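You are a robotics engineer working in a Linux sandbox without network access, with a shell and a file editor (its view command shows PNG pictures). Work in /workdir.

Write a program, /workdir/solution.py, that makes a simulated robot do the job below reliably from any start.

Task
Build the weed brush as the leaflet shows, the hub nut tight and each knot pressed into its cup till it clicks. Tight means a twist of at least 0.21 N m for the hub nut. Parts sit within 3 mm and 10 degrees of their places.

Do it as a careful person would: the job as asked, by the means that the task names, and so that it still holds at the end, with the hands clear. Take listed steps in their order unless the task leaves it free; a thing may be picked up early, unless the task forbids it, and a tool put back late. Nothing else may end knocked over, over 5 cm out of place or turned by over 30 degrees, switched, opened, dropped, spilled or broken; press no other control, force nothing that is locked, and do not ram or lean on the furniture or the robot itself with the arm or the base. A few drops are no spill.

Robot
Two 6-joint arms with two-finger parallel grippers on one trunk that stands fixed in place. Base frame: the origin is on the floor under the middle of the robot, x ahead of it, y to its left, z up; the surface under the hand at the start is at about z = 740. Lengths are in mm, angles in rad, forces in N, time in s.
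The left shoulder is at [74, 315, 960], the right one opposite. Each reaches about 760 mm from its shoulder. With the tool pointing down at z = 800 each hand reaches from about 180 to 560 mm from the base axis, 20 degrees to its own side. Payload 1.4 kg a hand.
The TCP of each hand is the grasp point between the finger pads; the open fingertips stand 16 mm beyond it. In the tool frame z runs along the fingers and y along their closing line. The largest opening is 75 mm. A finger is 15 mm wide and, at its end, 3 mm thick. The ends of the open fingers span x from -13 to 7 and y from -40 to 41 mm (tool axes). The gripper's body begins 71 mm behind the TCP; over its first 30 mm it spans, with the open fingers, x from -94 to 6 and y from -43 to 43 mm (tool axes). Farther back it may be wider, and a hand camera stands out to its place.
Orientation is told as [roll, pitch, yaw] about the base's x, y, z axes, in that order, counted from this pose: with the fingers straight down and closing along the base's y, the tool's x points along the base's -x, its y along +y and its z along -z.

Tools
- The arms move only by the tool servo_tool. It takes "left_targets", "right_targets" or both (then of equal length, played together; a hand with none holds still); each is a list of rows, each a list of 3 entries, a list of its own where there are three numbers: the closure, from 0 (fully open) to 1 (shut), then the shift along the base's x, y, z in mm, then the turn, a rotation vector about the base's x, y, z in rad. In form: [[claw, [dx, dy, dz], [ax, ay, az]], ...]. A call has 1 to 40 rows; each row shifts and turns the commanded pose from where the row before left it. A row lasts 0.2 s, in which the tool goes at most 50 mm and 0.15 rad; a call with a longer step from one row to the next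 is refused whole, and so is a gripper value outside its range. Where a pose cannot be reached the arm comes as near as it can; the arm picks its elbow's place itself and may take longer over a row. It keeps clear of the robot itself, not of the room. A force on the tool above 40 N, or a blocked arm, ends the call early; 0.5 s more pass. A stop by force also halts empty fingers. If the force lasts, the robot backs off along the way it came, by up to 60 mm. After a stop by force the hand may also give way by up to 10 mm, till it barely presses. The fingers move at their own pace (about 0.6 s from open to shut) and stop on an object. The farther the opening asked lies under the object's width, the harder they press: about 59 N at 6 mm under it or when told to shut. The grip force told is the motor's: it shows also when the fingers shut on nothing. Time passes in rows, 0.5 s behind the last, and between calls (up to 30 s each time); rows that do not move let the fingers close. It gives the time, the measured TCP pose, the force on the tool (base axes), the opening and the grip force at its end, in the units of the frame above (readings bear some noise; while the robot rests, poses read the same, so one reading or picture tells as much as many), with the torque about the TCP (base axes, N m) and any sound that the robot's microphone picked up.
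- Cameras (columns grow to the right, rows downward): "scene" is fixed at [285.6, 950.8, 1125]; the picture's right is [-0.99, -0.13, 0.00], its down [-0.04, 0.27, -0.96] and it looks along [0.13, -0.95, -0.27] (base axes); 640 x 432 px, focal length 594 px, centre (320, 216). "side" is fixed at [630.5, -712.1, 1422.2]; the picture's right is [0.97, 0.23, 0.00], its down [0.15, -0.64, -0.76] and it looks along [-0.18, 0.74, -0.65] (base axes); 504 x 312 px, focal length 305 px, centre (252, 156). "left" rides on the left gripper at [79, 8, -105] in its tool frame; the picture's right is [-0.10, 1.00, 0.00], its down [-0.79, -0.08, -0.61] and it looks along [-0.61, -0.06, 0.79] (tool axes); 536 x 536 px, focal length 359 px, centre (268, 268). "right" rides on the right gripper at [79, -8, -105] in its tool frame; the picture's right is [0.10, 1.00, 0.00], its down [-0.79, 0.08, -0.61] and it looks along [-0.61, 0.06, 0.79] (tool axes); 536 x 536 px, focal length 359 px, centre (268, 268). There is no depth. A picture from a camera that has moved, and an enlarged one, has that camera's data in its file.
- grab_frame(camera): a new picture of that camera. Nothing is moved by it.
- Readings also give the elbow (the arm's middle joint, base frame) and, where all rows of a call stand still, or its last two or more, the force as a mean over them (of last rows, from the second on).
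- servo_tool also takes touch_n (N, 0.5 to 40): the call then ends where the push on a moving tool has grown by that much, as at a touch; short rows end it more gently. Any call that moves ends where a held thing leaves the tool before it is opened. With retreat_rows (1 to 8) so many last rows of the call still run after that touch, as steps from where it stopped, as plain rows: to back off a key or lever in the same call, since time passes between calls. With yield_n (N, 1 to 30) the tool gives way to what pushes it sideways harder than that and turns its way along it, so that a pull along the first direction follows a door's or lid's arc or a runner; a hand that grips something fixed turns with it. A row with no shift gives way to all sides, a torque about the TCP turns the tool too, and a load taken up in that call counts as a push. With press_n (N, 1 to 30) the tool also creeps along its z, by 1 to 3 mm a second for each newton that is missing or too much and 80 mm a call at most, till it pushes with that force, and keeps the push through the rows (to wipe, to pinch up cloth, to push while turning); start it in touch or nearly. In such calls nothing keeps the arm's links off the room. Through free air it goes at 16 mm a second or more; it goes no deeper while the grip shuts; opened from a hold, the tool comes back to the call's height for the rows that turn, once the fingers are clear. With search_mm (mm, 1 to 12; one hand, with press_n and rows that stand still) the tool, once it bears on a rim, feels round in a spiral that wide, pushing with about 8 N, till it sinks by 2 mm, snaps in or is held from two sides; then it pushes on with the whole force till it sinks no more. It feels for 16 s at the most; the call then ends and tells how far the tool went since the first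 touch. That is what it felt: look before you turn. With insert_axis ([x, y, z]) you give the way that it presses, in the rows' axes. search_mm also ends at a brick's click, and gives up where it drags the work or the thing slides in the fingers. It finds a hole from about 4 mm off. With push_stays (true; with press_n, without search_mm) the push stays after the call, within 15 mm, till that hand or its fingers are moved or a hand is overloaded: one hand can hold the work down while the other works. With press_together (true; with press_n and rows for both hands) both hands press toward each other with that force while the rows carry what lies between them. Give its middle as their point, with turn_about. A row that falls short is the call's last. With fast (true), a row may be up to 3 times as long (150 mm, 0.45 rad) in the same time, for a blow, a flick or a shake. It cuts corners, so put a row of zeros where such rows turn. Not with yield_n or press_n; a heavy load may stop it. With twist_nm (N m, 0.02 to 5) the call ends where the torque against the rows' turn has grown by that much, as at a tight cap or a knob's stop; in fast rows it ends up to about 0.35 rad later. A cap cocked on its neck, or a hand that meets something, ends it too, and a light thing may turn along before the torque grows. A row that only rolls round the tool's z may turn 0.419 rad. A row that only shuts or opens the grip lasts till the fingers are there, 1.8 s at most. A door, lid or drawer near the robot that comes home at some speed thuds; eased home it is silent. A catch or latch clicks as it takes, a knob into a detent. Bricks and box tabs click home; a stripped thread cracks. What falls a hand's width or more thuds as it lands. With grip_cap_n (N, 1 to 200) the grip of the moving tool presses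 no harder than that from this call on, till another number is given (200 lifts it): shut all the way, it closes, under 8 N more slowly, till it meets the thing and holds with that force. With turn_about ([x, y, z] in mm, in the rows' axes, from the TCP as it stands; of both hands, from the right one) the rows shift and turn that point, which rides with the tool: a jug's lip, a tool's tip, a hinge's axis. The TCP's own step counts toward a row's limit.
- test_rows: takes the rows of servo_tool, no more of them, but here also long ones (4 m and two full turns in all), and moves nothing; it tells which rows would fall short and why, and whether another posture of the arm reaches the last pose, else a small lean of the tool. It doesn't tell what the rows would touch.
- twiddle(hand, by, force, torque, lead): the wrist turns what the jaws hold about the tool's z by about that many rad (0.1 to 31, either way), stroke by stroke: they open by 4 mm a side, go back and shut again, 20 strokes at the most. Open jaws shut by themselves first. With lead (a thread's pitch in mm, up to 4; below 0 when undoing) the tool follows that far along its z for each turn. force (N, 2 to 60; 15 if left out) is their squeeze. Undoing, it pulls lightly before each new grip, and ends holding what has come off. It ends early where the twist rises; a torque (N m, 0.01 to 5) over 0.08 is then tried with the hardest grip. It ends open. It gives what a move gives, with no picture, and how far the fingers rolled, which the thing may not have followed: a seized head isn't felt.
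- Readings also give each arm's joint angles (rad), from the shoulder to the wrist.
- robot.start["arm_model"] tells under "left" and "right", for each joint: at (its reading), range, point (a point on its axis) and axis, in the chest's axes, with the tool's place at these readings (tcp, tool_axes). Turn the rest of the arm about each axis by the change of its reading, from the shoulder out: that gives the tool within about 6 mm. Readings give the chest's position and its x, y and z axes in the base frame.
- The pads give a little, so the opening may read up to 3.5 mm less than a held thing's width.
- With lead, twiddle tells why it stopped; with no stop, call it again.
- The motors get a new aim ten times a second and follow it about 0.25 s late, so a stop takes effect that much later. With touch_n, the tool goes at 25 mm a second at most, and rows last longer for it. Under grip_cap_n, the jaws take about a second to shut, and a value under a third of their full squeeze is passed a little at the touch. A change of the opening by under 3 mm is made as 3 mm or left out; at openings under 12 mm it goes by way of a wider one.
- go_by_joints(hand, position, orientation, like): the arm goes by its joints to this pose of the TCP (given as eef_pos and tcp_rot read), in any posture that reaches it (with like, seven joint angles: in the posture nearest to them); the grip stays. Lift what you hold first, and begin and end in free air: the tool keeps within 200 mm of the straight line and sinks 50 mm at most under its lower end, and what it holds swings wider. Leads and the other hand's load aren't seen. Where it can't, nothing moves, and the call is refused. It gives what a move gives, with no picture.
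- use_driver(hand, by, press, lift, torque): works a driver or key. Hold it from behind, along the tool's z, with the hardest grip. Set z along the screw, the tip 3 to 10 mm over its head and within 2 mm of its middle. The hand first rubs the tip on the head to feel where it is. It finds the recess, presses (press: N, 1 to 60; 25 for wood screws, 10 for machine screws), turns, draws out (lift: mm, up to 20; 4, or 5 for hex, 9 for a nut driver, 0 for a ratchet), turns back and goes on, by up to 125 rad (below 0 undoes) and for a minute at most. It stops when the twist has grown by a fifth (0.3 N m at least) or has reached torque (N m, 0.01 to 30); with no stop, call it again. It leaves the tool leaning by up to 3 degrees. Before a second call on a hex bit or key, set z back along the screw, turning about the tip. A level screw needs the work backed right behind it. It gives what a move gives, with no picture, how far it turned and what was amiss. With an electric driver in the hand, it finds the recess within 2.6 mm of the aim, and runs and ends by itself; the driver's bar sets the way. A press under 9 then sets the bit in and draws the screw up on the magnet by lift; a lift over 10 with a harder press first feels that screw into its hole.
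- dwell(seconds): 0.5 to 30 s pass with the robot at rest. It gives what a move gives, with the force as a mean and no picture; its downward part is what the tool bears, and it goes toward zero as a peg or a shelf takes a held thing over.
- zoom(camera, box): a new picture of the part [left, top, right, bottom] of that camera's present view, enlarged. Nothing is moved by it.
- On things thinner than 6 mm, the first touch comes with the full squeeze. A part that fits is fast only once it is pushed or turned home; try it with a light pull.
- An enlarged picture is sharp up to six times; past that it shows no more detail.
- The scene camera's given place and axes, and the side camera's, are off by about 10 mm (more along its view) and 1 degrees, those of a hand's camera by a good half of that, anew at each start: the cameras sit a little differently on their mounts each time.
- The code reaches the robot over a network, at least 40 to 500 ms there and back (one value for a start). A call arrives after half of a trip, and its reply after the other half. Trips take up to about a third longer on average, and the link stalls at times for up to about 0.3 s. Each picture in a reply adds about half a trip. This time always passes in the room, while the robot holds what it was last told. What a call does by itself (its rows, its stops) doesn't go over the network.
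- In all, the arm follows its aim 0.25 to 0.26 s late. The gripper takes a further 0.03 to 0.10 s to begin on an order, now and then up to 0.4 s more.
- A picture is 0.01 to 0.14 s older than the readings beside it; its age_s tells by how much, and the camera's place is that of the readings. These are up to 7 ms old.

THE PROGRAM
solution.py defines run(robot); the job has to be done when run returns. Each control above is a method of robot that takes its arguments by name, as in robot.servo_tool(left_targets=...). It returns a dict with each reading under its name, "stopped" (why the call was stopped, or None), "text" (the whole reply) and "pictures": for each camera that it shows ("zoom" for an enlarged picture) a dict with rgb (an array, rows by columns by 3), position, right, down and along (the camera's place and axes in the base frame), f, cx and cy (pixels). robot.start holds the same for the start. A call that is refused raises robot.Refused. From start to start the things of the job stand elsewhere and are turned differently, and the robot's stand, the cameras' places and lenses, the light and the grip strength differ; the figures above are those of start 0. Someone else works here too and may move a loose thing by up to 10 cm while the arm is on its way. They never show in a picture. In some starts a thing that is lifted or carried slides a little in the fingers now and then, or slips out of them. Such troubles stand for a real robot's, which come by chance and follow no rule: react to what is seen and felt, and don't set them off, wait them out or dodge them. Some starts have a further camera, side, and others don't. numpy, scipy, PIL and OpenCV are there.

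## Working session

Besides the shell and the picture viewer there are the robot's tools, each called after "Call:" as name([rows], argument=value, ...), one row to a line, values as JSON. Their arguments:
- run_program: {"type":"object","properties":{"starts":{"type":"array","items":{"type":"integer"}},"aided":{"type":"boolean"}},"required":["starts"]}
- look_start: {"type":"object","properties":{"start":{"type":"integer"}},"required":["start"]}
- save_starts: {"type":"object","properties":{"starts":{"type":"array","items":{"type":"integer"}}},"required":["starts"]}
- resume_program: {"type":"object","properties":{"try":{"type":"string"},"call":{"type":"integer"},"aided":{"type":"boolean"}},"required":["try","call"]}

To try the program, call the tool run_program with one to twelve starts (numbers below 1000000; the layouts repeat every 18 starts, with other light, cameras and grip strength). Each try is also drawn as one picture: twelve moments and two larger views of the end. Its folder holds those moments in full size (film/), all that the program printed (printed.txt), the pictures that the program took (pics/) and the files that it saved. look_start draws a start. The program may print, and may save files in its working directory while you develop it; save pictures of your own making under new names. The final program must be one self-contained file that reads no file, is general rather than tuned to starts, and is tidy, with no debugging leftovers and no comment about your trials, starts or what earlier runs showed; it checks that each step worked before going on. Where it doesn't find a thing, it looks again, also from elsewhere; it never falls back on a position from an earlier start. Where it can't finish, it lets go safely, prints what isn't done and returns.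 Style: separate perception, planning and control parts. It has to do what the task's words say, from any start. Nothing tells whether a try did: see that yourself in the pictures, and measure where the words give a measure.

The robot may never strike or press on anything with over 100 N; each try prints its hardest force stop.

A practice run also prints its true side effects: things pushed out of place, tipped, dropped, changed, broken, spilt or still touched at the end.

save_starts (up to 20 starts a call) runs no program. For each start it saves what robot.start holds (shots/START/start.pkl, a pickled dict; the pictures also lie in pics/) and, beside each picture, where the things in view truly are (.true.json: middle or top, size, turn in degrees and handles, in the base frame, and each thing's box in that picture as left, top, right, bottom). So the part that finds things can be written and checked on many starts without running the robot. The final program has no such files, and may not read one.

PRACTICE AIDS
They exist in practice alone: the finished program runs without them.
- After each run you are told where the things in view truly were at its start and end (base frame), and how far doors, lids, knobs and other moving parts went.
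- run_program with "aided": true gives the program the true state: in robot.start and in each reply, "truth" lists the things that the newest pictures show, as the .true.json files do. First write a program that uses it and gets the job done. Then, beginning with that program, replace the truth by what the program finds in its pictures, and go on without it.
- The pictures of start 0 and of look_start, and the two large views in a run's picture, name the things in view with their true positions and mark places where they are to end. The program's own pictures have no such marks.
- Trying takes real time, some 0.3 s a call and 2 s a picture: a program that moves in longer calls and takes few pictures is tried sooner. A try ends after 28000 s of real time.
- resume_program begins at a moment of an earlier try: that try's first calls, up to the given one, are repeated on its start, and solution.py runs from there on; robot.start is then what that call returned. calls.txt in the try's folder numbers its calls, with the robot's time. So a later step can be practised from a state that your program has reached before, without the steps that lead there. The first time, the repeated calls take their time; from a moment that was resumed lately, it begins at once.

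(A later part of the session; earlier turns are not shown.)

```bash
cd /workdir; head -c 29000 src/30_parts.py
```

```text
# ---- the parts: what a picture shows, and how well a part's pose explains it ----------

EDGE, STREAK, GRAIN, STEEL, BRASS = range(5)
FULL_CUE = (0.45, 0.6, 1.0, 0.5, 1.0)
CUE_STEPS = np.float32(8000)


class Cues:
    """What each pixel of a view tells: sharp edges, the bristles' grain and streaks, and the metals' colours."""

    def __init__(self, view, near):
        self.view, self.scale = view, max(view.scale_at(near), 2.0)
        self.visible = (view.own_hand(1.5) == 0).astype(np.float32)
        logs = self.logs()
        red, green, blue = np.moveaxis(logs, -1, 0)
        light = logs.mean(-1)
        relief = self.shaped(light, cv2.MORPH_CLOSE, 3.2) - self.shaped(light, cv2.MORPH_OPEN, 3.2)
        noise = min(np.percentile(relief[self.visible > 0], 30), 0.03)
        relief = self.shaped(self.shaped(relief, cv2.MORPH_CLOSE, 1.5), cv2.MORPH_OPEN, 3.5)
        whiteness = np.clip((self.shaped(logs.min(-1), cv2.MORPH_CLOSE, 2.0) - np.log(205)) / 0.12, 0, 1)
        relief *= 1 + 2.2 * self.shaped(whiteness, cv2.MORPH_OPEN, 6.0)
        grain = np.clip((relief - 2 * noise) / (0.09 + 2 * noise), 0, 1)
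        glare = self.shaped(self.shaped(np.clip((view.rgb.min(-1) - 236.0) / 12, 0, 1).astype(np.float32),
                                        cv2.MORPH_CLOSE, 1.5), cv2.MORPH_OPEN, 6.0)
        grain = np.maximum(grain, 0.9 * glare)
        tones = np.stack([light, 2 * (blue - red), 2 * (green - (red + blue) / 2)], -1)
        dx, dy = (cv2.Sobel(tones, -1, *order) * (self.scale / 8) for order in ((1, 0), (0, 1)))
        power, cosine, sine = dx ** 2 + dy ** 2 + 1e-9, dx ** 2 - dy ** 2, 2 * dx * dy
        sharp = self.shaped(np.sqrt(power.sum(-1)), cv2.MORPH_TOPHAT, 3.0)
        edge = sharp / (sharp + 0.08 + 3 * noise) * (1 - self.shaped(grain, cv2.MORPH_ERODE, 3.0)) / power.sum(-1)
        streak = grain / (power[..., 0] + 0.001 * (1.01 - glare))
        steel = np.tanh((blue - red - cv2.GaussianBlur(blue - red, (0, 0), 9 * self.scale)) / 0.2)
        brass = np.clip((green - blue - 0.6 * (red - green) - 0.3) / 0.3, -1, 1)
        oriented = [cosine.sum(-1) * edge, sine.sum(-1) * edge, cosine[..., 0] * streak, sine[..., 0] * streak]
        self.layers = [(np.stack(layers, -1) * CUE_STEPS).astype(np.int16) for layers in (oriented, [grain, steel, brass])]
        self.blurred = {}

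    def logs(self):
        return self.view.logs(max(0.22 * self.scale, 0.55))

    def shaped(self, image, operation, size):
        """A morphological operation with a disc so many mm wide."""
        disc = cv2.getStructuringElement(cv2.MORPH_ELLIPSE, (int(size * self.scale) | 1,) * 2)
        return cv2.morphologyEx(image, operation, disc)

    def at(self, pixels, blur):
        """The layers at pixels, blurred by so many mm, and whether the pixels show the scene."""
        step = max(int(blur * self.scale / 1.4), 1)
        if blur not in self.blurred:
            self.blurred[blur] = [cv2.GaussianBlur(image, (0, 0), blur * self.scale)[::step, ::step].copy()
                                  for image in self.layers]
        return *(sample(image, pixels / step) / CUE_STEPS for image in self.blurred[blur]), self.shows(pixels)

    def shows(self, pixels):
        return sample(self.visible, pixels) * self.view.inside(pixels)

    def colours_at(self, points):
        pixels = self.view.project(points)
        return sample(self.logs(), pixels)[self.shows(pixels) > 0.5] if len(points) else points

    def behind(self, bodies):
        """These cues without what some bodies, each given by its corners, cover."""
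        rest = copy.copy(self)
        rest.visible = self.visible * (self.view.cover(bodies) == 0)
        return rest

    def of(self, part, parts):
        """These cues without what stands between the camera and a part."""
        away = np.linalg.norm(part.middle - self.view.eye)
        return self.behind([other.surface(61) for other in parts if other is not part
                            and np.linalg.norm(other.at(0.8 * other.length) - self.view.eye) < away - 25])


class Probes:
    """Points on and round a part where a picture must show a certain cue.

    They are given in axes that turn with the viewer: across the part, toward the viewer and along the part.
    """

    def __init__(self, widest, contrast=1.0):
        self.widest, self.contrast = widest, contrast
        self.rows = []

    def add(self, cue, weight, level, points, tangents, normals, other=None, flat=False):
        """A group of probes that share a weight; they count where the cue passes a level."""
        points = np.reshape(points, (-1, 3))
        for row in zip(points, *(np.broadcast_to(part, points.shape) for part in
                                 (tangents, normals, normals if other is None else other))):
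            self.rows.append(np.r_[np.concatenate(row), cue, weight / len(points), level, flat])
        table = np.array(self.rows, np.float32)
        self.points, self.tangents, self.normals, self.other = np.split(table[:, :12], 4, axis=1)
        self.cue, self.weight, self.level, self.flat = table[:, 12:].T
        self.ideal = np.where(self.weight > 0, np.array(FULL_CUE)[self.cue.astype(int)], self.level - 0.2)

    def rim(self, weight, height, radius, cap, count=14):
        outward, tangents = ring(np.arange(count) * 360 / count + 5)
        self.add(EDGE, weight, 0.05, radius * outward + height * UP, tangents, outward, cap * UP if cap else None)

    def flanks(self, cue, weight, level, heights, radii):
        points = [[sign * radius, 0, height] for sign in (1, -1) for height, radius in np.broadcast(heights, radii)]
        self.add(cue, weight, level, points, UP, np.zeros(3))

    def face(self, cue, weight, level, height, radii, cap):
        points = np.concatenate([radius * ring(np.arange(0, 360, 45) + 7 * radius)[0] for radius in radii])
        self.add(cue, weight, level, points + height * UP, [1, 0, 0], cap * UP, flat=True)

    def seen(self, cosine):
        """Each probe's weight for viewers at angles to the part's axis, given by their cosines."""
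        sine = np.sqrt(np.maximum(1 - cosine ** 2, 1e-6))
        toward = np.stack([0 * sine, sine, cosine], -1)
        facing = np.maximum(toward @ self.normals.T, toward @ self.other.T)
        length = np.sqrt(np.maximum(1 - (toward @ self.tangents.T) ** 2, 0))
        share = np.where(self.flat > 0, np.maximum(facing, 0), length * np.clip(1 + 8 * facing, 0, 1))
        height, radius = self.widest
        travel = (height - self.points[:, 2]) * (sine / np.maximum(cosine, 0.01))[:, None]
        behind = np.hypot(self.points[:, 0], self.points[:, 1] + travel) - radius
        return self.weight * share * np.where(self.points[:, 2] < height - 2, np.clip(1 + behind / 2, 0, 1), 1)


def ring(degrees):
    """Outward and tangential directions round the z axis."""
    cosine, sine = np.cos(np.multiply(degrees, DEG)), np.sin(np.multiply(degrees, DEG))
    return np.c_[cosine, sine, 0 * sine], np.c_[-sine, cosine, 0 * sine]


def knot_probes(edges, steel):
    """edges and steel weigh the ferrule's outline and its colour."""
    probes = Probes((61, 13))
    outline = ([24, 61], [7, 13])
    grid = np.array(list(itertools.product(np.linspace(26.5, 57.5, 7), np.linspace(25, 155, 6))))
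    outward = ring(grid[:, 1])[0]
    points = (np.interp(grid[:, :1], *outline) - 0.5) * outward + grid[:, :1] * UP
    for cue, weight, level in ((STREAK, 4.0, 0.25), (GRAIN, 4.0, 0.6)):
        probes.add(cue, weight, level, points, unit(UP + 0.16 * outward), unit(outward - 0.16 * UP), flat=True)
    probes.face(GRAIN, 6.0, 0.6, 59.5, (4, 8, 11.5), 1)
    around = np.linspace(30, 58, 5)
    probes.flanks(GRAIN, -1.5, 0.2, around, np.interp(around, *outline) + 3)
    outward, tangents = ring(np.arange(0, 360, 22.5) + 11)
    probes.add(GRAIN, -3.0, 0.25, 16 * outward + 62.5 * UP, tangents, -np.sign(outward[:, 1:2]) * UP)
    heights = np.linspace(2, 22, 6)
    probes.flanks(EDGE, edges, 0.15, heights, 7)
    probes.flanks(STEEL, steel, 0.1, heights, 5.8)
    probes.flanks(STEEL, -steel, -0.1, heights, 8.2)
    probes.rim(edges, 0.2, 6.8, -1)
    probes.rim(0.6 * edges, 24, 7, 0)
    grid = np.array(list(itertools.product(np.linspace(1.5, 22, 5), (70, 110))))
    outward, tangents = ring(grid[:, 1])
    for cue, weight, level in ((GRAIN, -1.5, 0.1), (STEEL, 0.53 * steel, 0.15)):
        probes.add(cue, weight, level, 7 * outward + grid[:, :1] * UP, tangents, outward, flat=True)
    return probes


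def hub_probes():
    probes = Probes((15, 22), 1.9)
    probes.rim(6.0, 15, 21.8, 1, 28)
    probes.rim(3.0, 0, 22, -1, 20)
    probes.flanks(EDGE, 1.0, 0.05, (4, 8, 12), 22)
    outward, tangents = ring(np.arange(0, 360, 15) + 4)
    probes.add(EDGE, 4.0, 0.05, 9.6 * outward + 15 * UP, tangents, UP)
    probes.face(GRAIN, -2.0, 0.15, 15, (14, 18.5), 1)
    probes.face(BRASS, -0.5, -0.8, 15, (16,), 1)
    return probes


def nut_probes():
    probes = Probes((21, 15), 1.7)
    probes.rim(5.0, 21, 14.8, 1, 24)
    probes.rim(2.0, 0, 15, -1, 20)
    probes.rim(1.0, 9, 15, 0, 16)
    probes.flanks(EDGE, 1.5, 0.05, (11, 15, 19), 15)
    outward, tangents = ring(np.arange(0, 360, 30))
    for height, cap in ((21, 1), (0, -1)):
        probes.add(EDGE, 3.0, 0.05, 4 * outward + height * UP, tangents, cap * UP)
        probes.face(BRASS, 1.0, 0.0, height, (8, 12), cap)
    grid = np.array(list(itertools.product((12, 18), (40, 70, 110, 140))))
    outward, tangents = ring(grid[:, 1])
    probes.add(BRASS, 1.5, 0.0, 15 * outward + grid[:, :1] * UP, tangents, outward, flat=True)
    return probes


PROBES = {"knot": knot_probes(2.5, 1.5), "hub": hub_probes(), "nut": nut_probes()}
# In the air a ferrule mirrors the disc, so its colour tells little.
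HELD_PROBES = {**PROBES, "knot": knot_probes(4.0, 0.3)}


def evidence(shape, feet, axes, cues, blur, buried=0.0, table=PROBES):
    """For poses of a part: the sum of what speaks for each in some pictures, and the most that could have.

    The part is hidden from its foot up to the height buried.
    """
    probes = table[shape]
    total, most = np.zeros(len(feet)), np.zeros(len(feet))
    middles = feet + axes * OUTLINES[shape][-1, 0] / 2
    exposed = probes.points[:, 2] >= np.broadcast_to(buried, len(feet))[:, None]
    for cue in cues:
        view = cue.view
        rows = np.flatnonzero(view.inside(view.project(middles), -20 * cue.scale))
        if not len(rows):
            continue
        toward, axis = unit(view.eye - middles[rows]), axes[rows]
        sideways = unit(np.cross(toward, axis))
        frame = (np.stack([sideways, np.cross(axis, sideways), axis], 1) @ view.camera[:3, :3]).astype(np.float32)
        points = probes.points @ frame + ((feet[rows] - view.eye) @ view.camera[:3, :3]).astype(np.float32)[:, None]
        tangents = probes.tangents @ frame
        flat = points[..., :2] / np.maximum(points[..., 2:], 1)
        x, y = np.moveaxis(tangents[..., :2] - flat * tangents[..., 2:], -1, 0)
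        oriented, plain, shown = cue.at(flat * view.focal + view.centre.astype(np.float32), blur)
        square = x ** 2 + y ** 2 + 1e-9
        cosine, sine = (y ** 2 - x ** 2) / square, -2 * x * y / square
        values = np.select([probes.cue == EDGE, probes.cue == STREAK, probes.cue == GRAIN, probes.cue == STEEL],
                           [(oriented[..., 0] * cosine + oriented[..., 1] * sine) * (1 + blur),
                            oriented[..., 2] * cosine + oriented[..., 3] * sine, plain[..., 0], plain[..., 1]],
                           plain[..., 2])
        sharpness = np.clip((view.focal / points[:, :1, 2] - 1.1) / 0.7, 0.05, 1)
        weights = probes.seen((toward * axis).sum(1)) * shown * exposed[rows] * sharpness
        total[rows] += (weights * (values - probes.level)).sum(1)
        most[rows] += probes.contrast * weights @ (probes.ideal - probes.level)
    return total, most


def in_socket(bench, feet, axes):
    """Whether knots stand in a rack's hole or a cup."""
    apart = np.linalg.norm(feet[:, None, :2] - bench.marks[:, :2], axis=2).min(1)
    return (apart < 5) & (axes[:, 2] > 0.95)


def settled(bench, shape, feet, axes):
    """The poses of plain rest near given ones: standing on an end, or lying on what carries both halves."""
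    length = OUTLINES[shape][-1, 0]
    middles = feet + axes * length / 2
    stations = np.linspace(-length / 2, length / 2, 10)
    flat = unit(axes * [1, 1, 0])
    lowest = bench.level(middles + stations[:, None, None] * flat).T + np.interp(stations + length / 2, *OUTLINES[shape].T)
    first, second = np.array(list(itertools.product(range(5), range(5, 10)))).T
    slopes = (lowest[:, second] - lowest[:, first]) / (stations[second] - stations[first])
    heights = lowest[:, first] - slopes * stations[first]
    slope = np.clip(np.take_along_axis(slopes, heights.argmax(1)[:, None], 1), -0.6, 0.6)
    standing = abs(axes[:, 2:]) > 0.7
    axes = np.where(standing, np.sign(axes[:, 2:]) * UP, unit(flat + slope * UP))
    ground = bench.level(middles + 0.7 * OUTLINES[shape][0, 1] * ring(np.arange(0, 360, 60))[0][:, None]).max(0)
    if shape == "knot":
        ground = np.where(in_socket(bench, middles, axes) & (ground > BOARD_Z + 11), BOARD_Z, ground)
    middles[:, 2] = np.where(standing[:, 0], ground + length / 2, heights.max(1))
    return middles - axes * length / 2, axes


def restless(bench, shape, feet, axes):
    """A penalty for poses in which a part would float or lie inside the bench."""
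    heights = np.linspace(0, OUTLINES[shape][-1, 0], 6)[:, None, None]
    down = axes * axes[:, 2:] - UP
    down /= np.maximum(np.linalg.norm(down, axis=1, keepdims=True), 0.2)
    gap = bench.support(feet + heights * axes + np.interp(heights, *OUTLINES[shape].T) * down).min(0)
    if shape == "knot":
        perched = (axes[:, 2] > 0.7) & (feet[:, 2] > BOARD_Z + 6)
        gap = np.where(in_socket(bench, feet, axes), np.minimum(feet[:, 2] - BOARD_Z, 0), gap + 3 * perched)
    return np.minimum(0.05 * np.minimum(gap + 0.5, 0) ** 2, 3) + 0.8 * (1 - np.exp(-(np.maximum(gap - 0.5, 0) / 4) ** 2))


def climb(score, part, spread, rest=None, rounds=7, count=90):
    """A part's pose of the highest score near its present one, by sampling ever closer.

    spread is the first width in (mm, rad); rest turns any poses into those that are allowed.
    """
    random = np.random.default_rng(0)
    basis = np.array(across(part.axis))
    mean, root = np.zeros(5), np.diag([spread[0]] * 3 + [spread[1]] * 2)

    def poses(x):
        axes = unit(part.axis + x[:, 3:] @ basis)
        feet = part.middle - axes * part.length / 2 + x[:, :3]
        return rest(feet, axes) if rest else (feet, axes)

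    for _ in range(rounds):
        steps = random.standard_normal((count // 2, 5)) @ root.T
        trials = mean + np.r_[steps, -steps]
        best = trials[np.argsort(-score(*poses(trials)))[:count // 7]]
        root = np.linalg.cholesky(0.75 * (best - mean).T @ (best - mean) / len(best) + 0.15 * root @ root.T)
        mean = best.mean(0)
    feet, axes = poses(mean[None])
    return replace(part, foot=feet[0], axis=axes[0])


def showing(cues, point, border=-15):
    return [cue for cue in cues if cue.view.inside(cue.view.project(point), border * cue.scale)]


def resting_evidence(bench, shape, feet, axes, cues, blur):
    buried = (RACK_THICKNESS + 1) * in_socket(bench, feet, axes) if shape == "knot" else 0.0
    return evidence(shape, feet, axes, cues, blur, buried)


def resting_score(bench, shape, cues, blur):
    def score(feet, axes):
        total, most = resting_evidence(bench, shape, feet, axes, cues, blur)
        return total / np.sqrt(0.1 * most + 0.5) - restless(bench, shape, feet, axes)
    return score


def quality(bench, part, cues):
    """How clearly pictures show a resting part at its pose, from 0 to about 1."""
    total, most = resting_evidence(bench, part.shape, part.foot[None], part.axis[None], cues, 0.5)
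    return total[0] / (most[0] + 0.5)


def refined(bench, part, cues, freely=False):
    """A part's pose, fitted to pictures from a first guess: one of plain rest, or freely any."""
    cues = showing(cues, part.middle, -35)
    rest = None if freely else functools.partial(settled, bench, part.shape)
    for blur, spread in ((1.5, (2.0, 0.1)), (0.5, (0.8, 0.04))):
        part = climb(resting_score(bench, part.shape, cues, blur), part, spread, rest, 7 if freely else 4)
    return part


def level_spots(bench, step):
    """Points on the board and on the table round it."""
    x, y = np.meshgrid(np.arange(-236, 146, step), np.arange(-470, 471, step))
    spots = carry(bench.board, np.c_[x.ravel(), y.ravel(), np.zeros(x.size)])
    spots[:, 2] = bench.level(spots)
    return spots[(bench.surroundings(spots) > -12) & (np.linalg.norm(spots - bench.disc[:3, 3], axis=1) > 25)]


def spots_near(bench, point, radius):
    spots = level_spots(bench, 3.0)
    return spots[np.linalg.norm(spots[:, :2] - point[:2], axis=1) < radius]


def pooled(points, cues, layer, blur):
    """A plain layer's mean at points, over the views that show them."""
    total, count = np.zeros(len(points)), np.zeros(len(points))
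    for cue in cues:
        _, plain, shown = cue.at(cue.view.project(points), blur)
        total += plain[:, layer] * shown
        count += shown
    return total / (count + 0.05)


def trial_poses(bench, shape, cues, spots):
    """Poses of plain rest at spots that are worth a closer look."""
    if shape != "knot":
        if shape == "nut":
            spots = spots[pooled(spots + 18 * UP, cues, 2, 2.0) > -0.5]
        return spots, np.tile(UP, (len(spots), 1))
    holes = bench.marks[len(CUPS):] - RACK_THICKNESS * UP
    holes = holes[cdist(holes[:, :2], spots[:, :2]).min(1) < 5]
    standing = np.r_[holes, spots[pooled(spots + 56 * UP, cues, 0, 3.0) > 0.6]]
    heads = spots[::2][(pooled(spots[::2] + 10 * UP, cues, 0, 3.0) > 0.6) & (bench.others(spots[::2] + 10 * UP) > 0)]
    headings = ring(np.arange(0, 360, 15))[0]
    feet = np.r_[standing, (heads[:, None] - 45 * headings).reshape(-1, 3)]
    return feet, np.r_[np.tile(UP, (len(standing), 1)), np.tile(headings, (len(heads), 1))]


def overlap(first, second):
    """How deep two parts lie in each other."""
    return -min(a.distance(np.r_[b.surface(4.0, 16), b.at(np.linspace(0, b.length, 8))]).min()
                for a, b in ((first, second), (second, first)))


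def find_parts(bench, shape, cues, spots, tries):
    """Rival poses of parts of a shape that pictures show at spots, and that the bench doesn't list."""
    feet, axes = trial_poses(bench, shape, cues, spots)
    if not len(feet):
        return []
    score = resting_score(bench, shape, cues, 1.5)
    chunks = [settled(bench, shape, feet[rows], axes[rows]) for rows in np.array_split(range(len(feet)), len(feet) // 1000 + 1)]
    feet, axes = map(np.concatenate, zip(*chunks))
    scores = np.concatenate([score(*chunk) for chunk in chunks])
    middles = feet + axes * OUTLINES[shape][-1, 0] / 2
    scores[bench.others(middles) < 0] = 0
    found = []
    while scores.max() > 0.3 and len(found) < tries:
        best = scores.argmax()
        part = refined(bench, Part(shape, feet[best], axes[best]), cues)
        part.clearness = quality(bench, part, cues)
        found.append(part)
        scores[(np.linalg.norm(middles - middles[best], axis=1) < 14) & (axes @ axes[best] > 0.8)] = 0
        if part.clearness > 0.55:
            scores[part.distance(middles) < 3] = 0
    return [part for part in found if part.clearness > 0.28]


# Redness and lightness of the bristles against the wood, as logarithms.
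TONES = {"white": (-0.2, -0.02), "brown": (0.3, -0.73), "black": (-0.33, -1.15)}


def note_colour(bench, knot, cues):
    """Adds what pictures show of a knot's colour to what was seen of it before."""
    bristles = knot.at(np.linspace(52 if knot.axis[2] > 0.7 else 38, 58, 5))[:, None] + 4 * ring(np.arange(0, 360, 60))[0]
    wood = knot.middle + np.concatenate([radius * ring(np.arange(0, 360, 10))[0] for radius in (28, 40, 55, 75)])
    wood[:, 2] = bench.level(wood)
    wood = wood[(wood[:, 2] >= BOARD_Z) & (np.linalg.norm(wood - bench.disc[:3, 3], axis=1) > DISC_RADIUS + 8)]
    for cue in cues:
        own, reference = cue.colours_at(bristles.reshape(-1, 3)), cue.colours_at(wood)
        if len(own) > 25 and len(reference) > 15:
            red, green, blue = np.median(own, 0) - np.median(reference, 0)
            knot.tones += ((red - blue, (red + green + blue) / 3),)
    if knot.tones:
        tone = np.median(knot.tones, 0)
        knot.colour = min(TONES, key=lambda colour: np.linalg.norm((tone - TONES[colour]) / (0.14, 0.2)))


def hexagon_corner(hub, cues):
    """The direction of a corner of the hub's six-sided hole."""
    plane = np.array(across(hub.axis))
    angles = np.arange(0, 60, 0.5)
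    outward, tangents = (directions[:, :2] @ plane for directions in ring(np.add.outer(angles, np.arange(30, 360, 60)).ravel()))
    sides = hub.at(hub.length) + outward * np.linspace(7, 10.5, 15)[:, None, None] + tangents * np.linspace(-3.2, 3.2, 7)[:, None, None, None]
    total = np.zeros(len(angles))
    for cue in cues:
        light = cue.logs().mean(-1)
        inside, outside = (cue.view.project(sides + step * outward) for step in (-0.3, 0.3))
        change = (sample(light, outside) - sample(light, inside)) * cue.shows(outside)
        total += np.sqrt(abs(change.mean(0)).max(0)).reshape(len(angles), 6).sum(1)
    return ring([angles[ndimage.gaussian_filter1d(total, 4, mode="wrap").argmax()]])[0][0, :2] @ plane


def refit(bench, part, cues):
    """Fits a resting part anew: its pose, in which plain rest goes before any other, and its colour or its hexagon."""
    fit = refined(bench, part, cues)
    clearness = quality(bench, fit, cues)
    if clearness < 0.55:
        free = max((refined(bench, guess, cues, freely=True) for guess in (part, fit)), key=lambda pose: quality(bench, pose, cues))
        if 0.83 * quality(bench, free, cues) - 0.05 > clearness:
            fit, clearness = free, 0.9 * quality(bench, free, cues)
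    part.foot, part.axis, part.clearness = fit.foot, fit.axis, clearness
    if part.shape == "knot":
        note_colour(bench, part, cues)
    if part.shape == "hub":
        part.corner = hexagon_corner(part, showing(cues, part.middle))


def review_patch(bench, views, spots, shapes):
    """Checks the listed parts at some spots, and gives the rival poses of further ones."""
    cues = []
    for view in views:
        shown = spots[view.inside(view.project(spots), 10)]
        if len(shown) > 0.02 * len(spots):
            cues.append(Cues(view, shown.mean(0) + 10 * UP))
    for part in [part for part in bench.parts if not part.fitted and cdist([part.middle[:2]], spots[:, :2]).min() < 4]:
        clear = [cue.of(part, bench.parts) for cue in showing(cues, part.middle, 5)]
        if resting_evidence(bench, part.shape, part.foot[None], part.axis[None], clear, 0.5)[1][0] > 2.2:
            refit(bench, part, clear)
            if part.clearness < 0.33:
                bench.parts.remove(part)
    found = [part for shape in shapes for part in find_parts(bench, shape, cues, spots, 28 if shape == "knot" else 5)]
    found = without_rivals(found, bench.parts)
    for part in found:
        refit(bench, part, [cue.of(part, bench.parts + found) for cue in showing(cues, part.middle, -35)])
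    return found


def without_rivals(parts, listed):
    """The clearest of some parts that lie neither in each other nor in listed ones."""
    kept = []
    for part in sorted(parts, key=lambda part: -part.clearness):
        if all(overlap(part, other) < 5.5 for other in kept + listed if np.linalg.norm(part.middle - other.middle) < 70):
            kept.append(part)
    return kept


def review(bench, views, spots):
    """Brings the bench's list of loose parts up to date with what pictures show of some spots."""
    shapes = [shape for shape in COUNTS if shape == "knot" or not bench.listed(shape)]
    patches = np.array_split(spots, len(spots) // 5000 + 1)
    found = [part for patch in patches for part in review_patch(bench, views, patch, shapes)]
    for part in without_rivals(found, bench.parts):
        missing = COUNTS[part.shape] - len(bench.listed(part.shape))
        if part.clearness > 0.3 if missing > 0 else part.shape == "knot" and part.clearness > 0.5:
            bench.parts.append(part)


# ---- what a hand holds, and where it is to go -----------------------------------------

def slipped(part, pivot, closing):
    """Feet and axes of the poses to which a part may have slid and turned between pads that close along a line."""
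    angle, along, aside = (grid.reshape(-1, 1) for grid in np.meshgrid(
        np.arange(-60, 61, 6) * DEG, np.arange(-12, 13, 4), np.arange(-6, 7, 3)))
    axes = np.cos(angle) * part.axis + np.sin(angle) * np.cross(closing, part.axis)
    return part.at(pivot) + (along - pivot) * axes + aside * np.cross(closing, axes), axes


def seen_in_hand(guess, pivot, closing, cues):
    """A held part's pose from pictures, and how clearly it shows there; pivot is the height at which it is held."""
    def score(blur, feet, axes):
        shift = np.linalg.norm(feet + pivot * axes - guess.at(pivot), axis=1) / 1.5
        tilt = np.linalg.norm(axes - guess.axis, axis=1) / (3 * DEG)
        total = evidence(guess.shape, feet, axes, cues, blur, table=HELD_PROBES)[0]
        return total - 0.25 * np.log1p(shift ** 2) - 0.12 * np.log1p(tilt ** 2)

    def fitted(part):
        for blur, spread in ((3.0, (3.0, 0.05)), (1.5, (1.5, 0.04)), (0.5, (0.8, 0.02)), (0.3, (0.4, 0.01))):
            part = climb(functools.partial(score, blur), part, spread)
        total, most = evidence(part.shape, part.foot[None], part.axis[None], cues, 0.5, table=HELD_PROBES)
        return part, total[0] / (most[0] + 0.5)

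    fits = [fitted(guess)]
    if fits[0][1] < 0.8:
        feet, axes = slipped(guess, pivot, closing)
        best = score(2.0, feet, axes).argmax()
        fits.append(fitted(replace(guess, foot=feet[best], axis=axes[best])))
    return fits[-1] if fits[-1][1] > fits[0][1] + 0.1 else fits[0]


def cup_edges(eye, centre):
    """The edges of a cup that face an eye: points on them, their directions, and the ways to their lighter sides."""
    outward = ring(np.arange(0, 360, 10))[0]
    toward = unit((eye - centre) * [1, 1, 0])
    near, aside = outward[outward @ toward > 0.1], np.cross(toward, UP) * np.repeat([[1], [-1]], 4, axis=0)
    bore = 7.4 * outward - 1.7 * UP
    sight = eye - centre - bore
    bare = np.linalg.norm(bore + 1.7 * sight / sight[:, 2:], axis=1, keepdims=True) < 9
    points = [12.05 * near - 0.35 * UP, 12.4 * near - CUP_HEIGHT * UP,
              12.4 * aside - np.outer(np.tile([3, 5.5, 8, 10.5], 2), UP), np.where(bare, bore, 9 * outward)]
    directions = [np.cross(UP, near), np.cross(UP, near), np.tile(UP, (8, 1)), np.cross(UP, outward)]
    return centre + np.concatenate(points), np.concatenate(directions), np.concatenate([-near, near, aside, outward])


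def cups_shift(view, bench, point, hiding, reach):
    """By how much a picture shows the cups round a point shifted from their listed places, and how clearly, up to 1.

    hiding are further bodies in the way, each given by its corners.
    """
    points, directions, lighter = map(np.concatenate, zip(*(cup_edges(view.eye, cup) for cup in carry(bench.disc, CUPS))))
    pixels, normals = normals_at(view, points, directions)
    normals *= np.sign(((view.project(points + lighter) - pixels) * normals).sum(1, keepdims=True))
    scale, own = view.scale_at(point), view.own_hand(2)
    bodies = [part.surface(4.0) for part in bench.parts]
    bodies = [body[body[:, 2] > point[2] - 16] for body in bodies if body[:, 2].max() > point[2] - 16]
    hidden = cv2.dilate(view.cover(bodies + hiding), np.ones((int(3 * scale) | 1,) * 2)) | own
    shown = view.inside(pixels) & (sample(hidden, pixels) == 0)
    if shown.sum() < 25:
        return np.zeros(3), 0.0
    pixels, normals, apart = pixels[shown], normals[shown], np.linalg.norm((points[shown] - point)[:, :2], axis=1)
    best = np.zeros(2)
    for blur, span, step, near in ((0.7, reach, 0.5, 70), (0.3, 2.5, 0.1, 25)):
        green = view.logs(max(blur * scale, 0.6))[..., 1]
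        slopes = np.stack([cv2.Sobel(green, -1, *order, scale=scale / 8) * (own == 0) for order in ((1, 0), (0, 1))], -1)
        shifts = best + level_grid(np.zeros(3), span, step)[..., :2].reshape(-1, 2)
        spots = pixels + scale * shifts[:, None]
        rise = (sample(slopes, spots) * normals).sum(-1) * view.inside(spots)
        scores = np.average(rise / (abs(rise) + 0.05 / blur), 1, weights=1 / (1 + (apart / near) ** 4))
        best = shifts[(scores - 0.1 * (shifts ** 2).sum(1) / reach ** 2).argmax()]
    shift, sight = view.camera[:3, :2] @ best, unit(point - view.eye)
    levelled = sight * [1, 1, 3]
    return shift - sight * (shift @ levelled) / (s
```

```bash
cd /workdir; tail -c +29001 src/30_parts.py; cat src/15_bench.py src/60_control.py
```

```text
ight @ levelled), scores.max()


def disc_motion(view, bench, reach=7.0):
    """The motion that takes the disc from where the bench lists it to where a steep view shows its cups, or None."""
    hidden = view.own_hand(2) | view.cover([part.surface(61) for part in bench.parts])
    places, middle = bench.marks, bench.disc[:3, 3]
    found, pixels = sight_marks(view, places, hidden, reach, range(len(CUPS)))
    if not len(found):
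        return None
    rays = view.rays(pixels)
    seen = view.eye + rays * (middle[2] - view.eye[2]) / rays[:, 2:]
    noise = 0.2 + 0.6 / np.array([[view.scale_at(point)] for point in seen])

    def motion(x):
        return nudged(np.eye(4), np.array([0, 0, x[2] / 100, x[0], x[1], 0]), middle)

    def misfit(x):
        return np.r_[((carry(motion(x), places[found]) - seen) / noise)[:, :2].ravel(), x / (0.4 * reach)]

    return motion(least_squares(misfit, np.zeros(3), loss="soft_l1").x)


def disc_turn(view, bench):
    """The turn of the disc about its middle that best explains where a picture shows empty cups and fitted knots."""
    middle, angles = bench.disc[:3, 3], np.arange(-29, 30) * DEG
    pixels = view.project(level_grid(middle, 130, 1.0))
    visible = (view.inside(pixels) & (sample(view.own_hand(3), pixels) == 0)).astype(np.float32)
    response, share = ring_response(sample(view.logs(0.5)[..., 1], pixels), visible, 1.0)
    response = cv2.dilate(np.clip(response, 0, 0.4) * (share > 0.7), np.ones((5, 5)))
    places = (carry(bench.disc, CUPS) - middle) @ about(2, -angles)
    free = [cup for colour in COLOURS for cup in bench.free_cups(colour)]
    score = 2.5 * sample(response, places[..., :2] + 130)[:, free].sum(1) - 2 * abs(angles)
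    cues = [Cues(view, middle)]
    for cup in sorted(set(range(len(CUPS))) - set(free)):
        feet = middle + places[:, cup] - CUP_DEPTH * UP
        total, most = evidence("knot", feet, np.tile(UP, (len(feet), 1)), cues, 3.0, CUP_DEPTH + 1)
        score += 2 * total / (most + 0.5)
    return nudged(np.eye(4), np.r_[angles[score.argmax()] * UP, 0, 0, 0], middle)


# ---- the parts and the bench as solids -----------------------------------------------

def round_distance(shape, foot, axis, points):
    """Signed distance of points from a round part."""
    heights, radii = OUTLINES[shape].T
    offset = points - foot
    height = offset @ axis
    radius = np.sqrt(np.maximum((offset ** 2).sum(-1) - height ** 2, 0))
    return corner_distance(radius - np.interp(height, heights, radii), abs(height - heights[-1] / 2) - heights[-1] / 2)


@dataclass(eq=False)
class Part:
    """A part where it was last seen. Its axis runs from its foot (a knot's ferrule) to its head."""
    shape: str
    foot: np.ndarray
    axis: np.ndarray
    colour: str = ""
    corner: np.ndarray = None    # the hub: direction of a corner of its hexagon
    fitted: bool = False
    clearness: float = 0.0       # with which it last showed
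    failures: int = 0
    tried: tuple = ()            # tool poses from which the fingers did not get it
    tones: tuple = ()            # a knot: its colour against the wood's, in each picture

    @property
    def name(self):
        return f"{self.colour} {self.shape}".strip()

    @property
    def length(self):
        return OUTLINES[self.shape][-1, 0]

    @property
    def middle(self):
        return self.at(self.length / 2)

    def at(self, height):
        return self.foot + np.multiply.outer(height, self.axis)

    def distance(self, points):
        return round_distance(self.shape, self.foot, self.axis, points)

    def surface(self, step=8.0, around=10):
        """Points on the part's side."""
        heights = np.linspace(0, self.length, int(np.ceil(self.length / step)) + 1)
        angles = np.arange(around) * 2 * np.pi / around
        ring = np.c_[np.cos(angles), np.sin(angles)] @ np.array(across(self.axis))
        radii = np.interp(heights, *OUTLINES[self.shape].T)
        return (self.at(heights)[:, None] + radii[:, None, None] * ring).reshape(-1, 3)

    def moved(self, motion):
        """A copy that a rigid motion has carried along."""
        corner = None if self.corner is None else motion[:3, :3] @ self.corner
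        return replace(self, foot=carry(motion, self.foot), axis=motion[:3, :3] @ self.axis, corner=corner)


class Bench:
    """The board and the disc as they stand, and the parts that are not in a hand."""

    def __init__(self, board):
        self.board, self.disc = board, board.copy()
        self.parts = []

    @property
    def marks(self):
        return np.r_[carry(self.disc, CUPS), carry(self.board, HOLES)]

    def listed(self, shape):
        return [part for part in self.parts if part.shape == shape]

    def free_cups(self, colour):
        feet = [knot.foot for knot in self.listed("knot") if knot.fitted]
        return [cup for cup, place in enumerate(carry(self.disc, CUPS))
                if CUP_COLOURS[cup] == colour and all(np.linalg.norm(foot - place) > 25 for foot in feet)]

    def move_disc(self, motion):
        """Notes a motion of the disc, and with it of the parts that are fitted."""
        self.disc = motion @ self.disc
        self.parts = [part.moved(motion) if part.fitted else part for part in self.parts]

    def on_board(self, points):
        """Points in the board's axes: x, y and the height over the board."""
        local = carry(inverse(self.board), points)
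        return local[..., 0], local[..., 1], local[..., 2] + CUP_TOP

    def ground(self, points):
        """Signed distance from the table and the board."""
        x, y, z = self.on_board(points)
        middle, half = (BOARD_HIGH + BOARD_LOW) / 2, (BOARD_HIGH - BOARD_LOW) / 2
        return np.minimum(z + BOARD_THICKNESS, corner_distance(abs(x - middle[0]) - half[0], abs(y) - half[1], z))

    def fixture(self, points):
        """Signed distance from the racks, the pegs and the disc with its cups and spindle."""
        x, y, z = self.on_board(points)
        rack = corner_distance(abs(x - RACKS[0, 0]) - RACK_HALF[0], abs(abs(y) - RACKS[0, 1]) - RACK_HALF[1],
                               z - RACK_THICKNESS)
        peg = corner_distance(np.hypot(abs(x) - PEG[0], abs(y) - PEG[1]) - 4, z - 11)
        local = carry(inverse(self.disc), points)
        radius, angle = np.hypot(local[..., 0], local[..., 1]), np.arctan2(local[..., 1], local[..., 0])
        inner = radius < 78.5
        ring = np.where(inner, 56.0, 101.0)
        apart = np.where(inner, wrap(angle - np.pi / 6, np.pi / 3), wrap(angle, np.pi / 6))
        to_cup = np.sqrt(np.maximum(radius ** 2 + ring ** 2 - 2 * radius * ring * np.cos(apart), 0))
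        return functools.reduce(np.minimum, [
            rack, peg, corner_distance(radius - DISC_RADIUS, z - CUP_TOP + CUP_HEIGHT),
            corner_distance(to_cup - CUP_RADIUS, z - CUP_TOP), corner_distance(radius - 9, z - SPINDLE_TOP)])

    def surroundings(self, points):
        """Distance from the leaflet, from whatever lies beyond the board's ends, and from the robot's trunk."""
        x, y, z = self.on_board(points)
        leaflet = corner_distance((145 + 0.45 * z - x) / 1.1, abs(y) - 260, z - 260)
        beyond = corner_distance(455 + 0.15 * z - abs(y), z - 130)
        return functools.reduce(np.minimum, [leaflet, beyond, trunk_distance(points)])

    def support(self, points):
        """Signed distance from all that a part can rest on."""
        return np.minimum(self.ground(points), self.fixture(points))

    def level(self, points):
        """Height of the flat surface under points: the table, the board, a rack or the disc."""
        x, y, z = self.on_board(points)
        board = (x > BOARD_LOW[0]) & (x < BOARD_HIGH[0]) & (abs(y) < BOARD_HIGH[1])
        rack = (abs(x - RACKS[0, 0]) < RACK_HALF[0]) & (abs(abs(y) - RACKS[0, 1]) < RACK_HALF[1])
        return BOARD_Z + np.select([np.hypot(x, y) < DISC_RADIUS, rack, board],
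                                   [CUP_TOP - CUP_HEIGHT + 1, RACK_THICKNESS, 0], -BOARD_THICKNESS)

    def others(self, points, parts=None, reach=25.0):
        """Signed distance from some or all of the parts, up to a reach."""
        flat = points.reshape(-1, 3)
        distance = np.full(len(flat), reach)
        low, high = flat.min(0), flat.max(0)
        for part in self.parts if parts is None else parts:
            middle, radius = part.middle, part.length / 2 + 22 + reach
            if (middle + radius > low).all() and (middle - radius < high).all():
                near = np.flatnonzero(((flat - middle) ** 2).sum(1) < radius ** 2)
                distance[near] = np.minimum(distance[near], part.distance(flat[near]))
        return distance.reshape(points.shape[:-1])

# ======================================================================================
# Control: moving the hands and taking pictures
# ======================================================================================

STILL = [0.0, 0.0, 0.0]
ROW_TIME = 0.2
FRICTION_LAG = np.array([0.17, 0.33, 0.21, 0.15, 0.03, 0.18]) * DEG
STIFFNESS = np.array([80.0, 80.0, 80.0, 14.0, 10.0, 10.0])     # of the joints, in N m a rad


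class Trouble(Exception):
    """A step that did not work out."""


class Rig:
    """The robot, its latest readings and its two hands."""

    def __init__(self, robot):
        self.robot, self.reply = robot, robot.start
        self.hands = {name: Hand(self, name) for name in HANDS}

    def servo(self, rows, **options):
        """Plays rows, given by hand name, in as many calls as they need; tells why they were stopped, if they were."""
        length = max(len(part) for part in rows.values())
        for first in range(0, length, 40):
            targets = {name + "_targets": (part + [[part[-1][0], STILL, STILL]] * (length - len(part)))[first:first + 40]
                       for name, part in rows.items()}
            try:
                self.reply = self.robot.servo_tool(**targets, **options)
            except self.robot.Refused as refusal:
                raise Trouble(f"a move was refused: {refusal}") from refusal
            for name, hand in self.hands.items():
                hand.model.note(told_tool(self.reply, name))
            if "out of reach" in self.reply["text"]:
                return "it cannot go as far"
            if self.reply["stopped"]:
                return self.reply["stopped"]
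        return None


class Hand:
    """One arm, commanded in true poses, and what it holds."""

    def __init__(self, rig, name):
        self.rig, self.name = rig, name
        self.model = ArmModel(name, rig.reply)
        self.finder = View(rig.reply["pictures"][name], self.model, FULL_OPENING)
        self.closure = 0.0
        self.lag = np.zeros(6)
        self.strain = np.zeros(6)    # by which the joints' aims lie beyond what the hand bears on
        self.held = None     # a part, in the tool frame
        self.seat = None
        self.setbacks = 0    # since the part was taken
        self.lost = None     # the part that last left the fingers, where it did so

    def reading(self, key):
        return self.rig.reply[f"{self.name}_{key}"]

    @property
    def angles(self):
        return self.model.angles_at(told_tool(self.rig.reply, self.name))

    @property
    def tool(self):
        return self.model.true_tool(self.angles)

    @property
    def opening(self):
        return self.reading("grip_width")

    @property
    def part(self):
        """The held part in the base frame."""
        return self.held.moved(self.tool)

    @property
    def balls(self):
        own = hand_balls(self.model, max(self.opening, FULL_OPENING * (1 - self.closure)))
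        return np.r_[part_balls(self.held), own] if self.held else own

    @property
    def limb(self):
        return limb_balls(self.model, self.tool, self.balls)

    def off(self, goal):
        """How far the TCP is from a pose."""
        return np.linalg.norm(goal[:3, 3] - self.tool[:3, 3])

    # ---- moves

    def play(self, rows, may_stop=None, **options):
        """Plays rows and checks that nothing went amiss; tells whether they were stopped for a reason that may be."""
        stopped = self.rig.servo({self.name: rows}, **options)
        if self.held and self.held.shape == "knot" and "snap" in self.rig.reply["text"]:
            self.held.fitted = True
        if self.held and not self.held.fitted and self.opening < self.seat.width - 10:
            self.lost, self.held = self.part, None
            raise Trouble(f"the {self.lost.name} slipped out of the {self.name} hand")
        if stopped and not (may_stop and may_stop in stopped):
            raise Trouble(f"the {self.name} hand was stopped: {stopped}")
        return bool(stopped)

    def still(self, count):
        return [[self.closure, STILL, STILL]] * count

    def led(self, path):
        """A path with each joint aimed ahead by as much as friction makes it trail."""
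        lags = [self.lag]
        for step in np.diff(path, axis=0):
            lags.append(np.clip(lags[-1] + step, -FRICTION_LAG, FRICTION_LAG))
        self.lag = lags[-1]
        return path + lags

    def rows(self, path, speed=1.0):
        """Eased rows along a fine path of joint readings that begins where the arm is."""
        linkage = self.model.linkage
        poses = linkage.forward(path)
        shifts = np.linalg.norm(np.diff(poses[:, :3, 3], axis=0), axis=1)
        effort = np.max([shifts / 42, turn_between(poses[1:], poses[:-1]) / 0.135,
                         np.abs(np.diff(path, axis=0)).max(1) / (9 * DEG)], axis=0)
        effort = np.r_[0, np.cumsum(effort / speed + 1e-6)]
        for count in itertools.count(int(np.ceil(effort[-1]))):
            pace = np.minimum(np.minimum(0.5 * (1 + np.arange(count)), 0.3 * (count - np.arange(count))), 1)
            if pace.sum() >= effort[-1]:
                break
        stops = np.r_[0, np.cumsum(pace)] * effort[-1] / pace.sum()
        poses = linkage.forward(self.led(np.stack([np.interp(stops, effort, joint) for joint in path.T], 1)))
        return self.rows_through(poses)

    def rows_through(self, poses):
        return [[self.closure, (b[:3, 3] - a[:3, 3]).tolist(), turn_vector(b[:3, :3] @ a[:3, :3].T).tolist()]
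                for a, b in zip(poses, poses[1:])]

    def may_pass(self, *goals):
        """Whether the robot would let the hand go through true poses."""
        path = [self.angles, *(self.model.angles_for(goal) for goal in goals)]
        rows = self.rows_through(self.model.linkage.forward(np.array(path)))
        return "short" not in self.rig.robot.test_rows(**{self.name + "_targets": rows})["text"]

    def strain_for(self, path, push):
        """By how much the joints' aims must lie beyond readings for the held part's foot to push straight down."""
        step = 1e-3
        tools = self.model.linkage.forward(path[:, None] + self.model.offset + step * np.eye(7, 6))
        heights = tools[..., 2, :] @ np.r_[self.held.foot, 1]
        return push * (heights[:, 6:] - heights[:, :6]) / step / 1000 / STIFFNESS

    def follow(self, path, speed=1.0, rest=0, push=None, **options):
        """Moves along a path of joint readings: through the air, or with a push on what the held part meets."""
        aims = path + self.strain_for(path, push) if push else path
        aims = np.r_[np.linspace(self.angles + self.strain, aims[0], 12), aims]
        self.strain = np.zeros(6)
        stopped = self.play(self.rows(aims, speed) + self.still(rest), **options)
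        if push is not None and not stopped:
            self.strain = aims[-1] - self.angles
        return stopped

    def bear(self, tool, push, speed=0.3):
        """Aims at a pose, and beyond it by as much as makes the held part push down with a force."""
        self.follow(self.model.angles_for(tool[None]), speed, rest=2, push=push, may_stop="blocked")

    def swing_path(self, *goals):
        """Joint readings along straight runs in joint space through true poses."""
        corners = [self.angles] + [self.model.angles_for(goal) for goal in goals]
        return np.concatenate([np.linspace(a, b, 25) for a, b in zip(corners, corners[1:])])

    def swing(self, *goals, **options):
        return self.follow(self.swing_path(*goals), **options)

    def trace(self, tools, **options):
        """Moves along closely spaced true poses that begin about where the tool is."""
        path = self.model.angles_for(tools)
        return self.follow(path + (self.angles - path[0]) * np.linspace(1, 0, len(path))[:, None], **options)

    def line(self, *goals, **options):
        """Moves the TCP along straight lines through true poses."""
        corners = [self.tool, *goals]
        return self.trace(np.concatenate([poses_between(a, b, 25) for a, b in zip(corners, corners[1:])]), **options)

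    # ---- the fingers

    def set_opening(self, width):
        """The opening that the next rows ask for."""
        self.closure = float(np.clip(1 - width / FULL_OPENING, 0, 1))

    def grip(self, width):
        self.set_opening(width)
        self.play(self.still(2))

    def take(self, part, seat):
        """Shuts the fingers on a part; tells whether they hold it by that seat."""
        self.grip(0)
        if not -4 < self.opening - seat.width < 1.5:
            return False
        self.held, self.seat, self.setbacks = between_pads(part.moved(inverse(self.tool)), seat), seat, 0
        return True

    def release(self, spare=10):
        """Takes any push off and opens the fingers; gives the part where they leave it."""
        if self.strain.any():
            self.follow(self.angles[None], speed=0.4, rest=1)
        part, self.held = self.part, None
        self.grip(self.seat.width + spare)
        return part

    # ---- the camera

    def look(self):
        picture = self.rig.robot.grab_frame(camera=self.name)["pictures"][self.name]
        return View(picture, self.model, self.opening)

    def look_closely(self, points, margin):
        """An enlarged picture that holds points, with a margin in mm round them."""
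        view = self.finder
        view.place(self.tool @ self.model.mount)
        points = np.reshape(points, (-1, 3))
        pixels = view.project(points)
        spare = margin * max(view.scale_at(point) for point in points)
        half = np.clip(np.ptp(pixels, axis=0).max() / 2 + spare, view.size[0] / 12, view.size[0] / 2)
        middle = np.clip((pixels.min(0) + pixels.max(0)) / 2, half, view.size - half)
        box = [int(round(edge)) for edge in np.r_[middle - half, middle + half]]
        return View(self.rig.robot.zoom(camera=self.name, box=box)["pictures"]["zoom"], self.model, self.opening)
```

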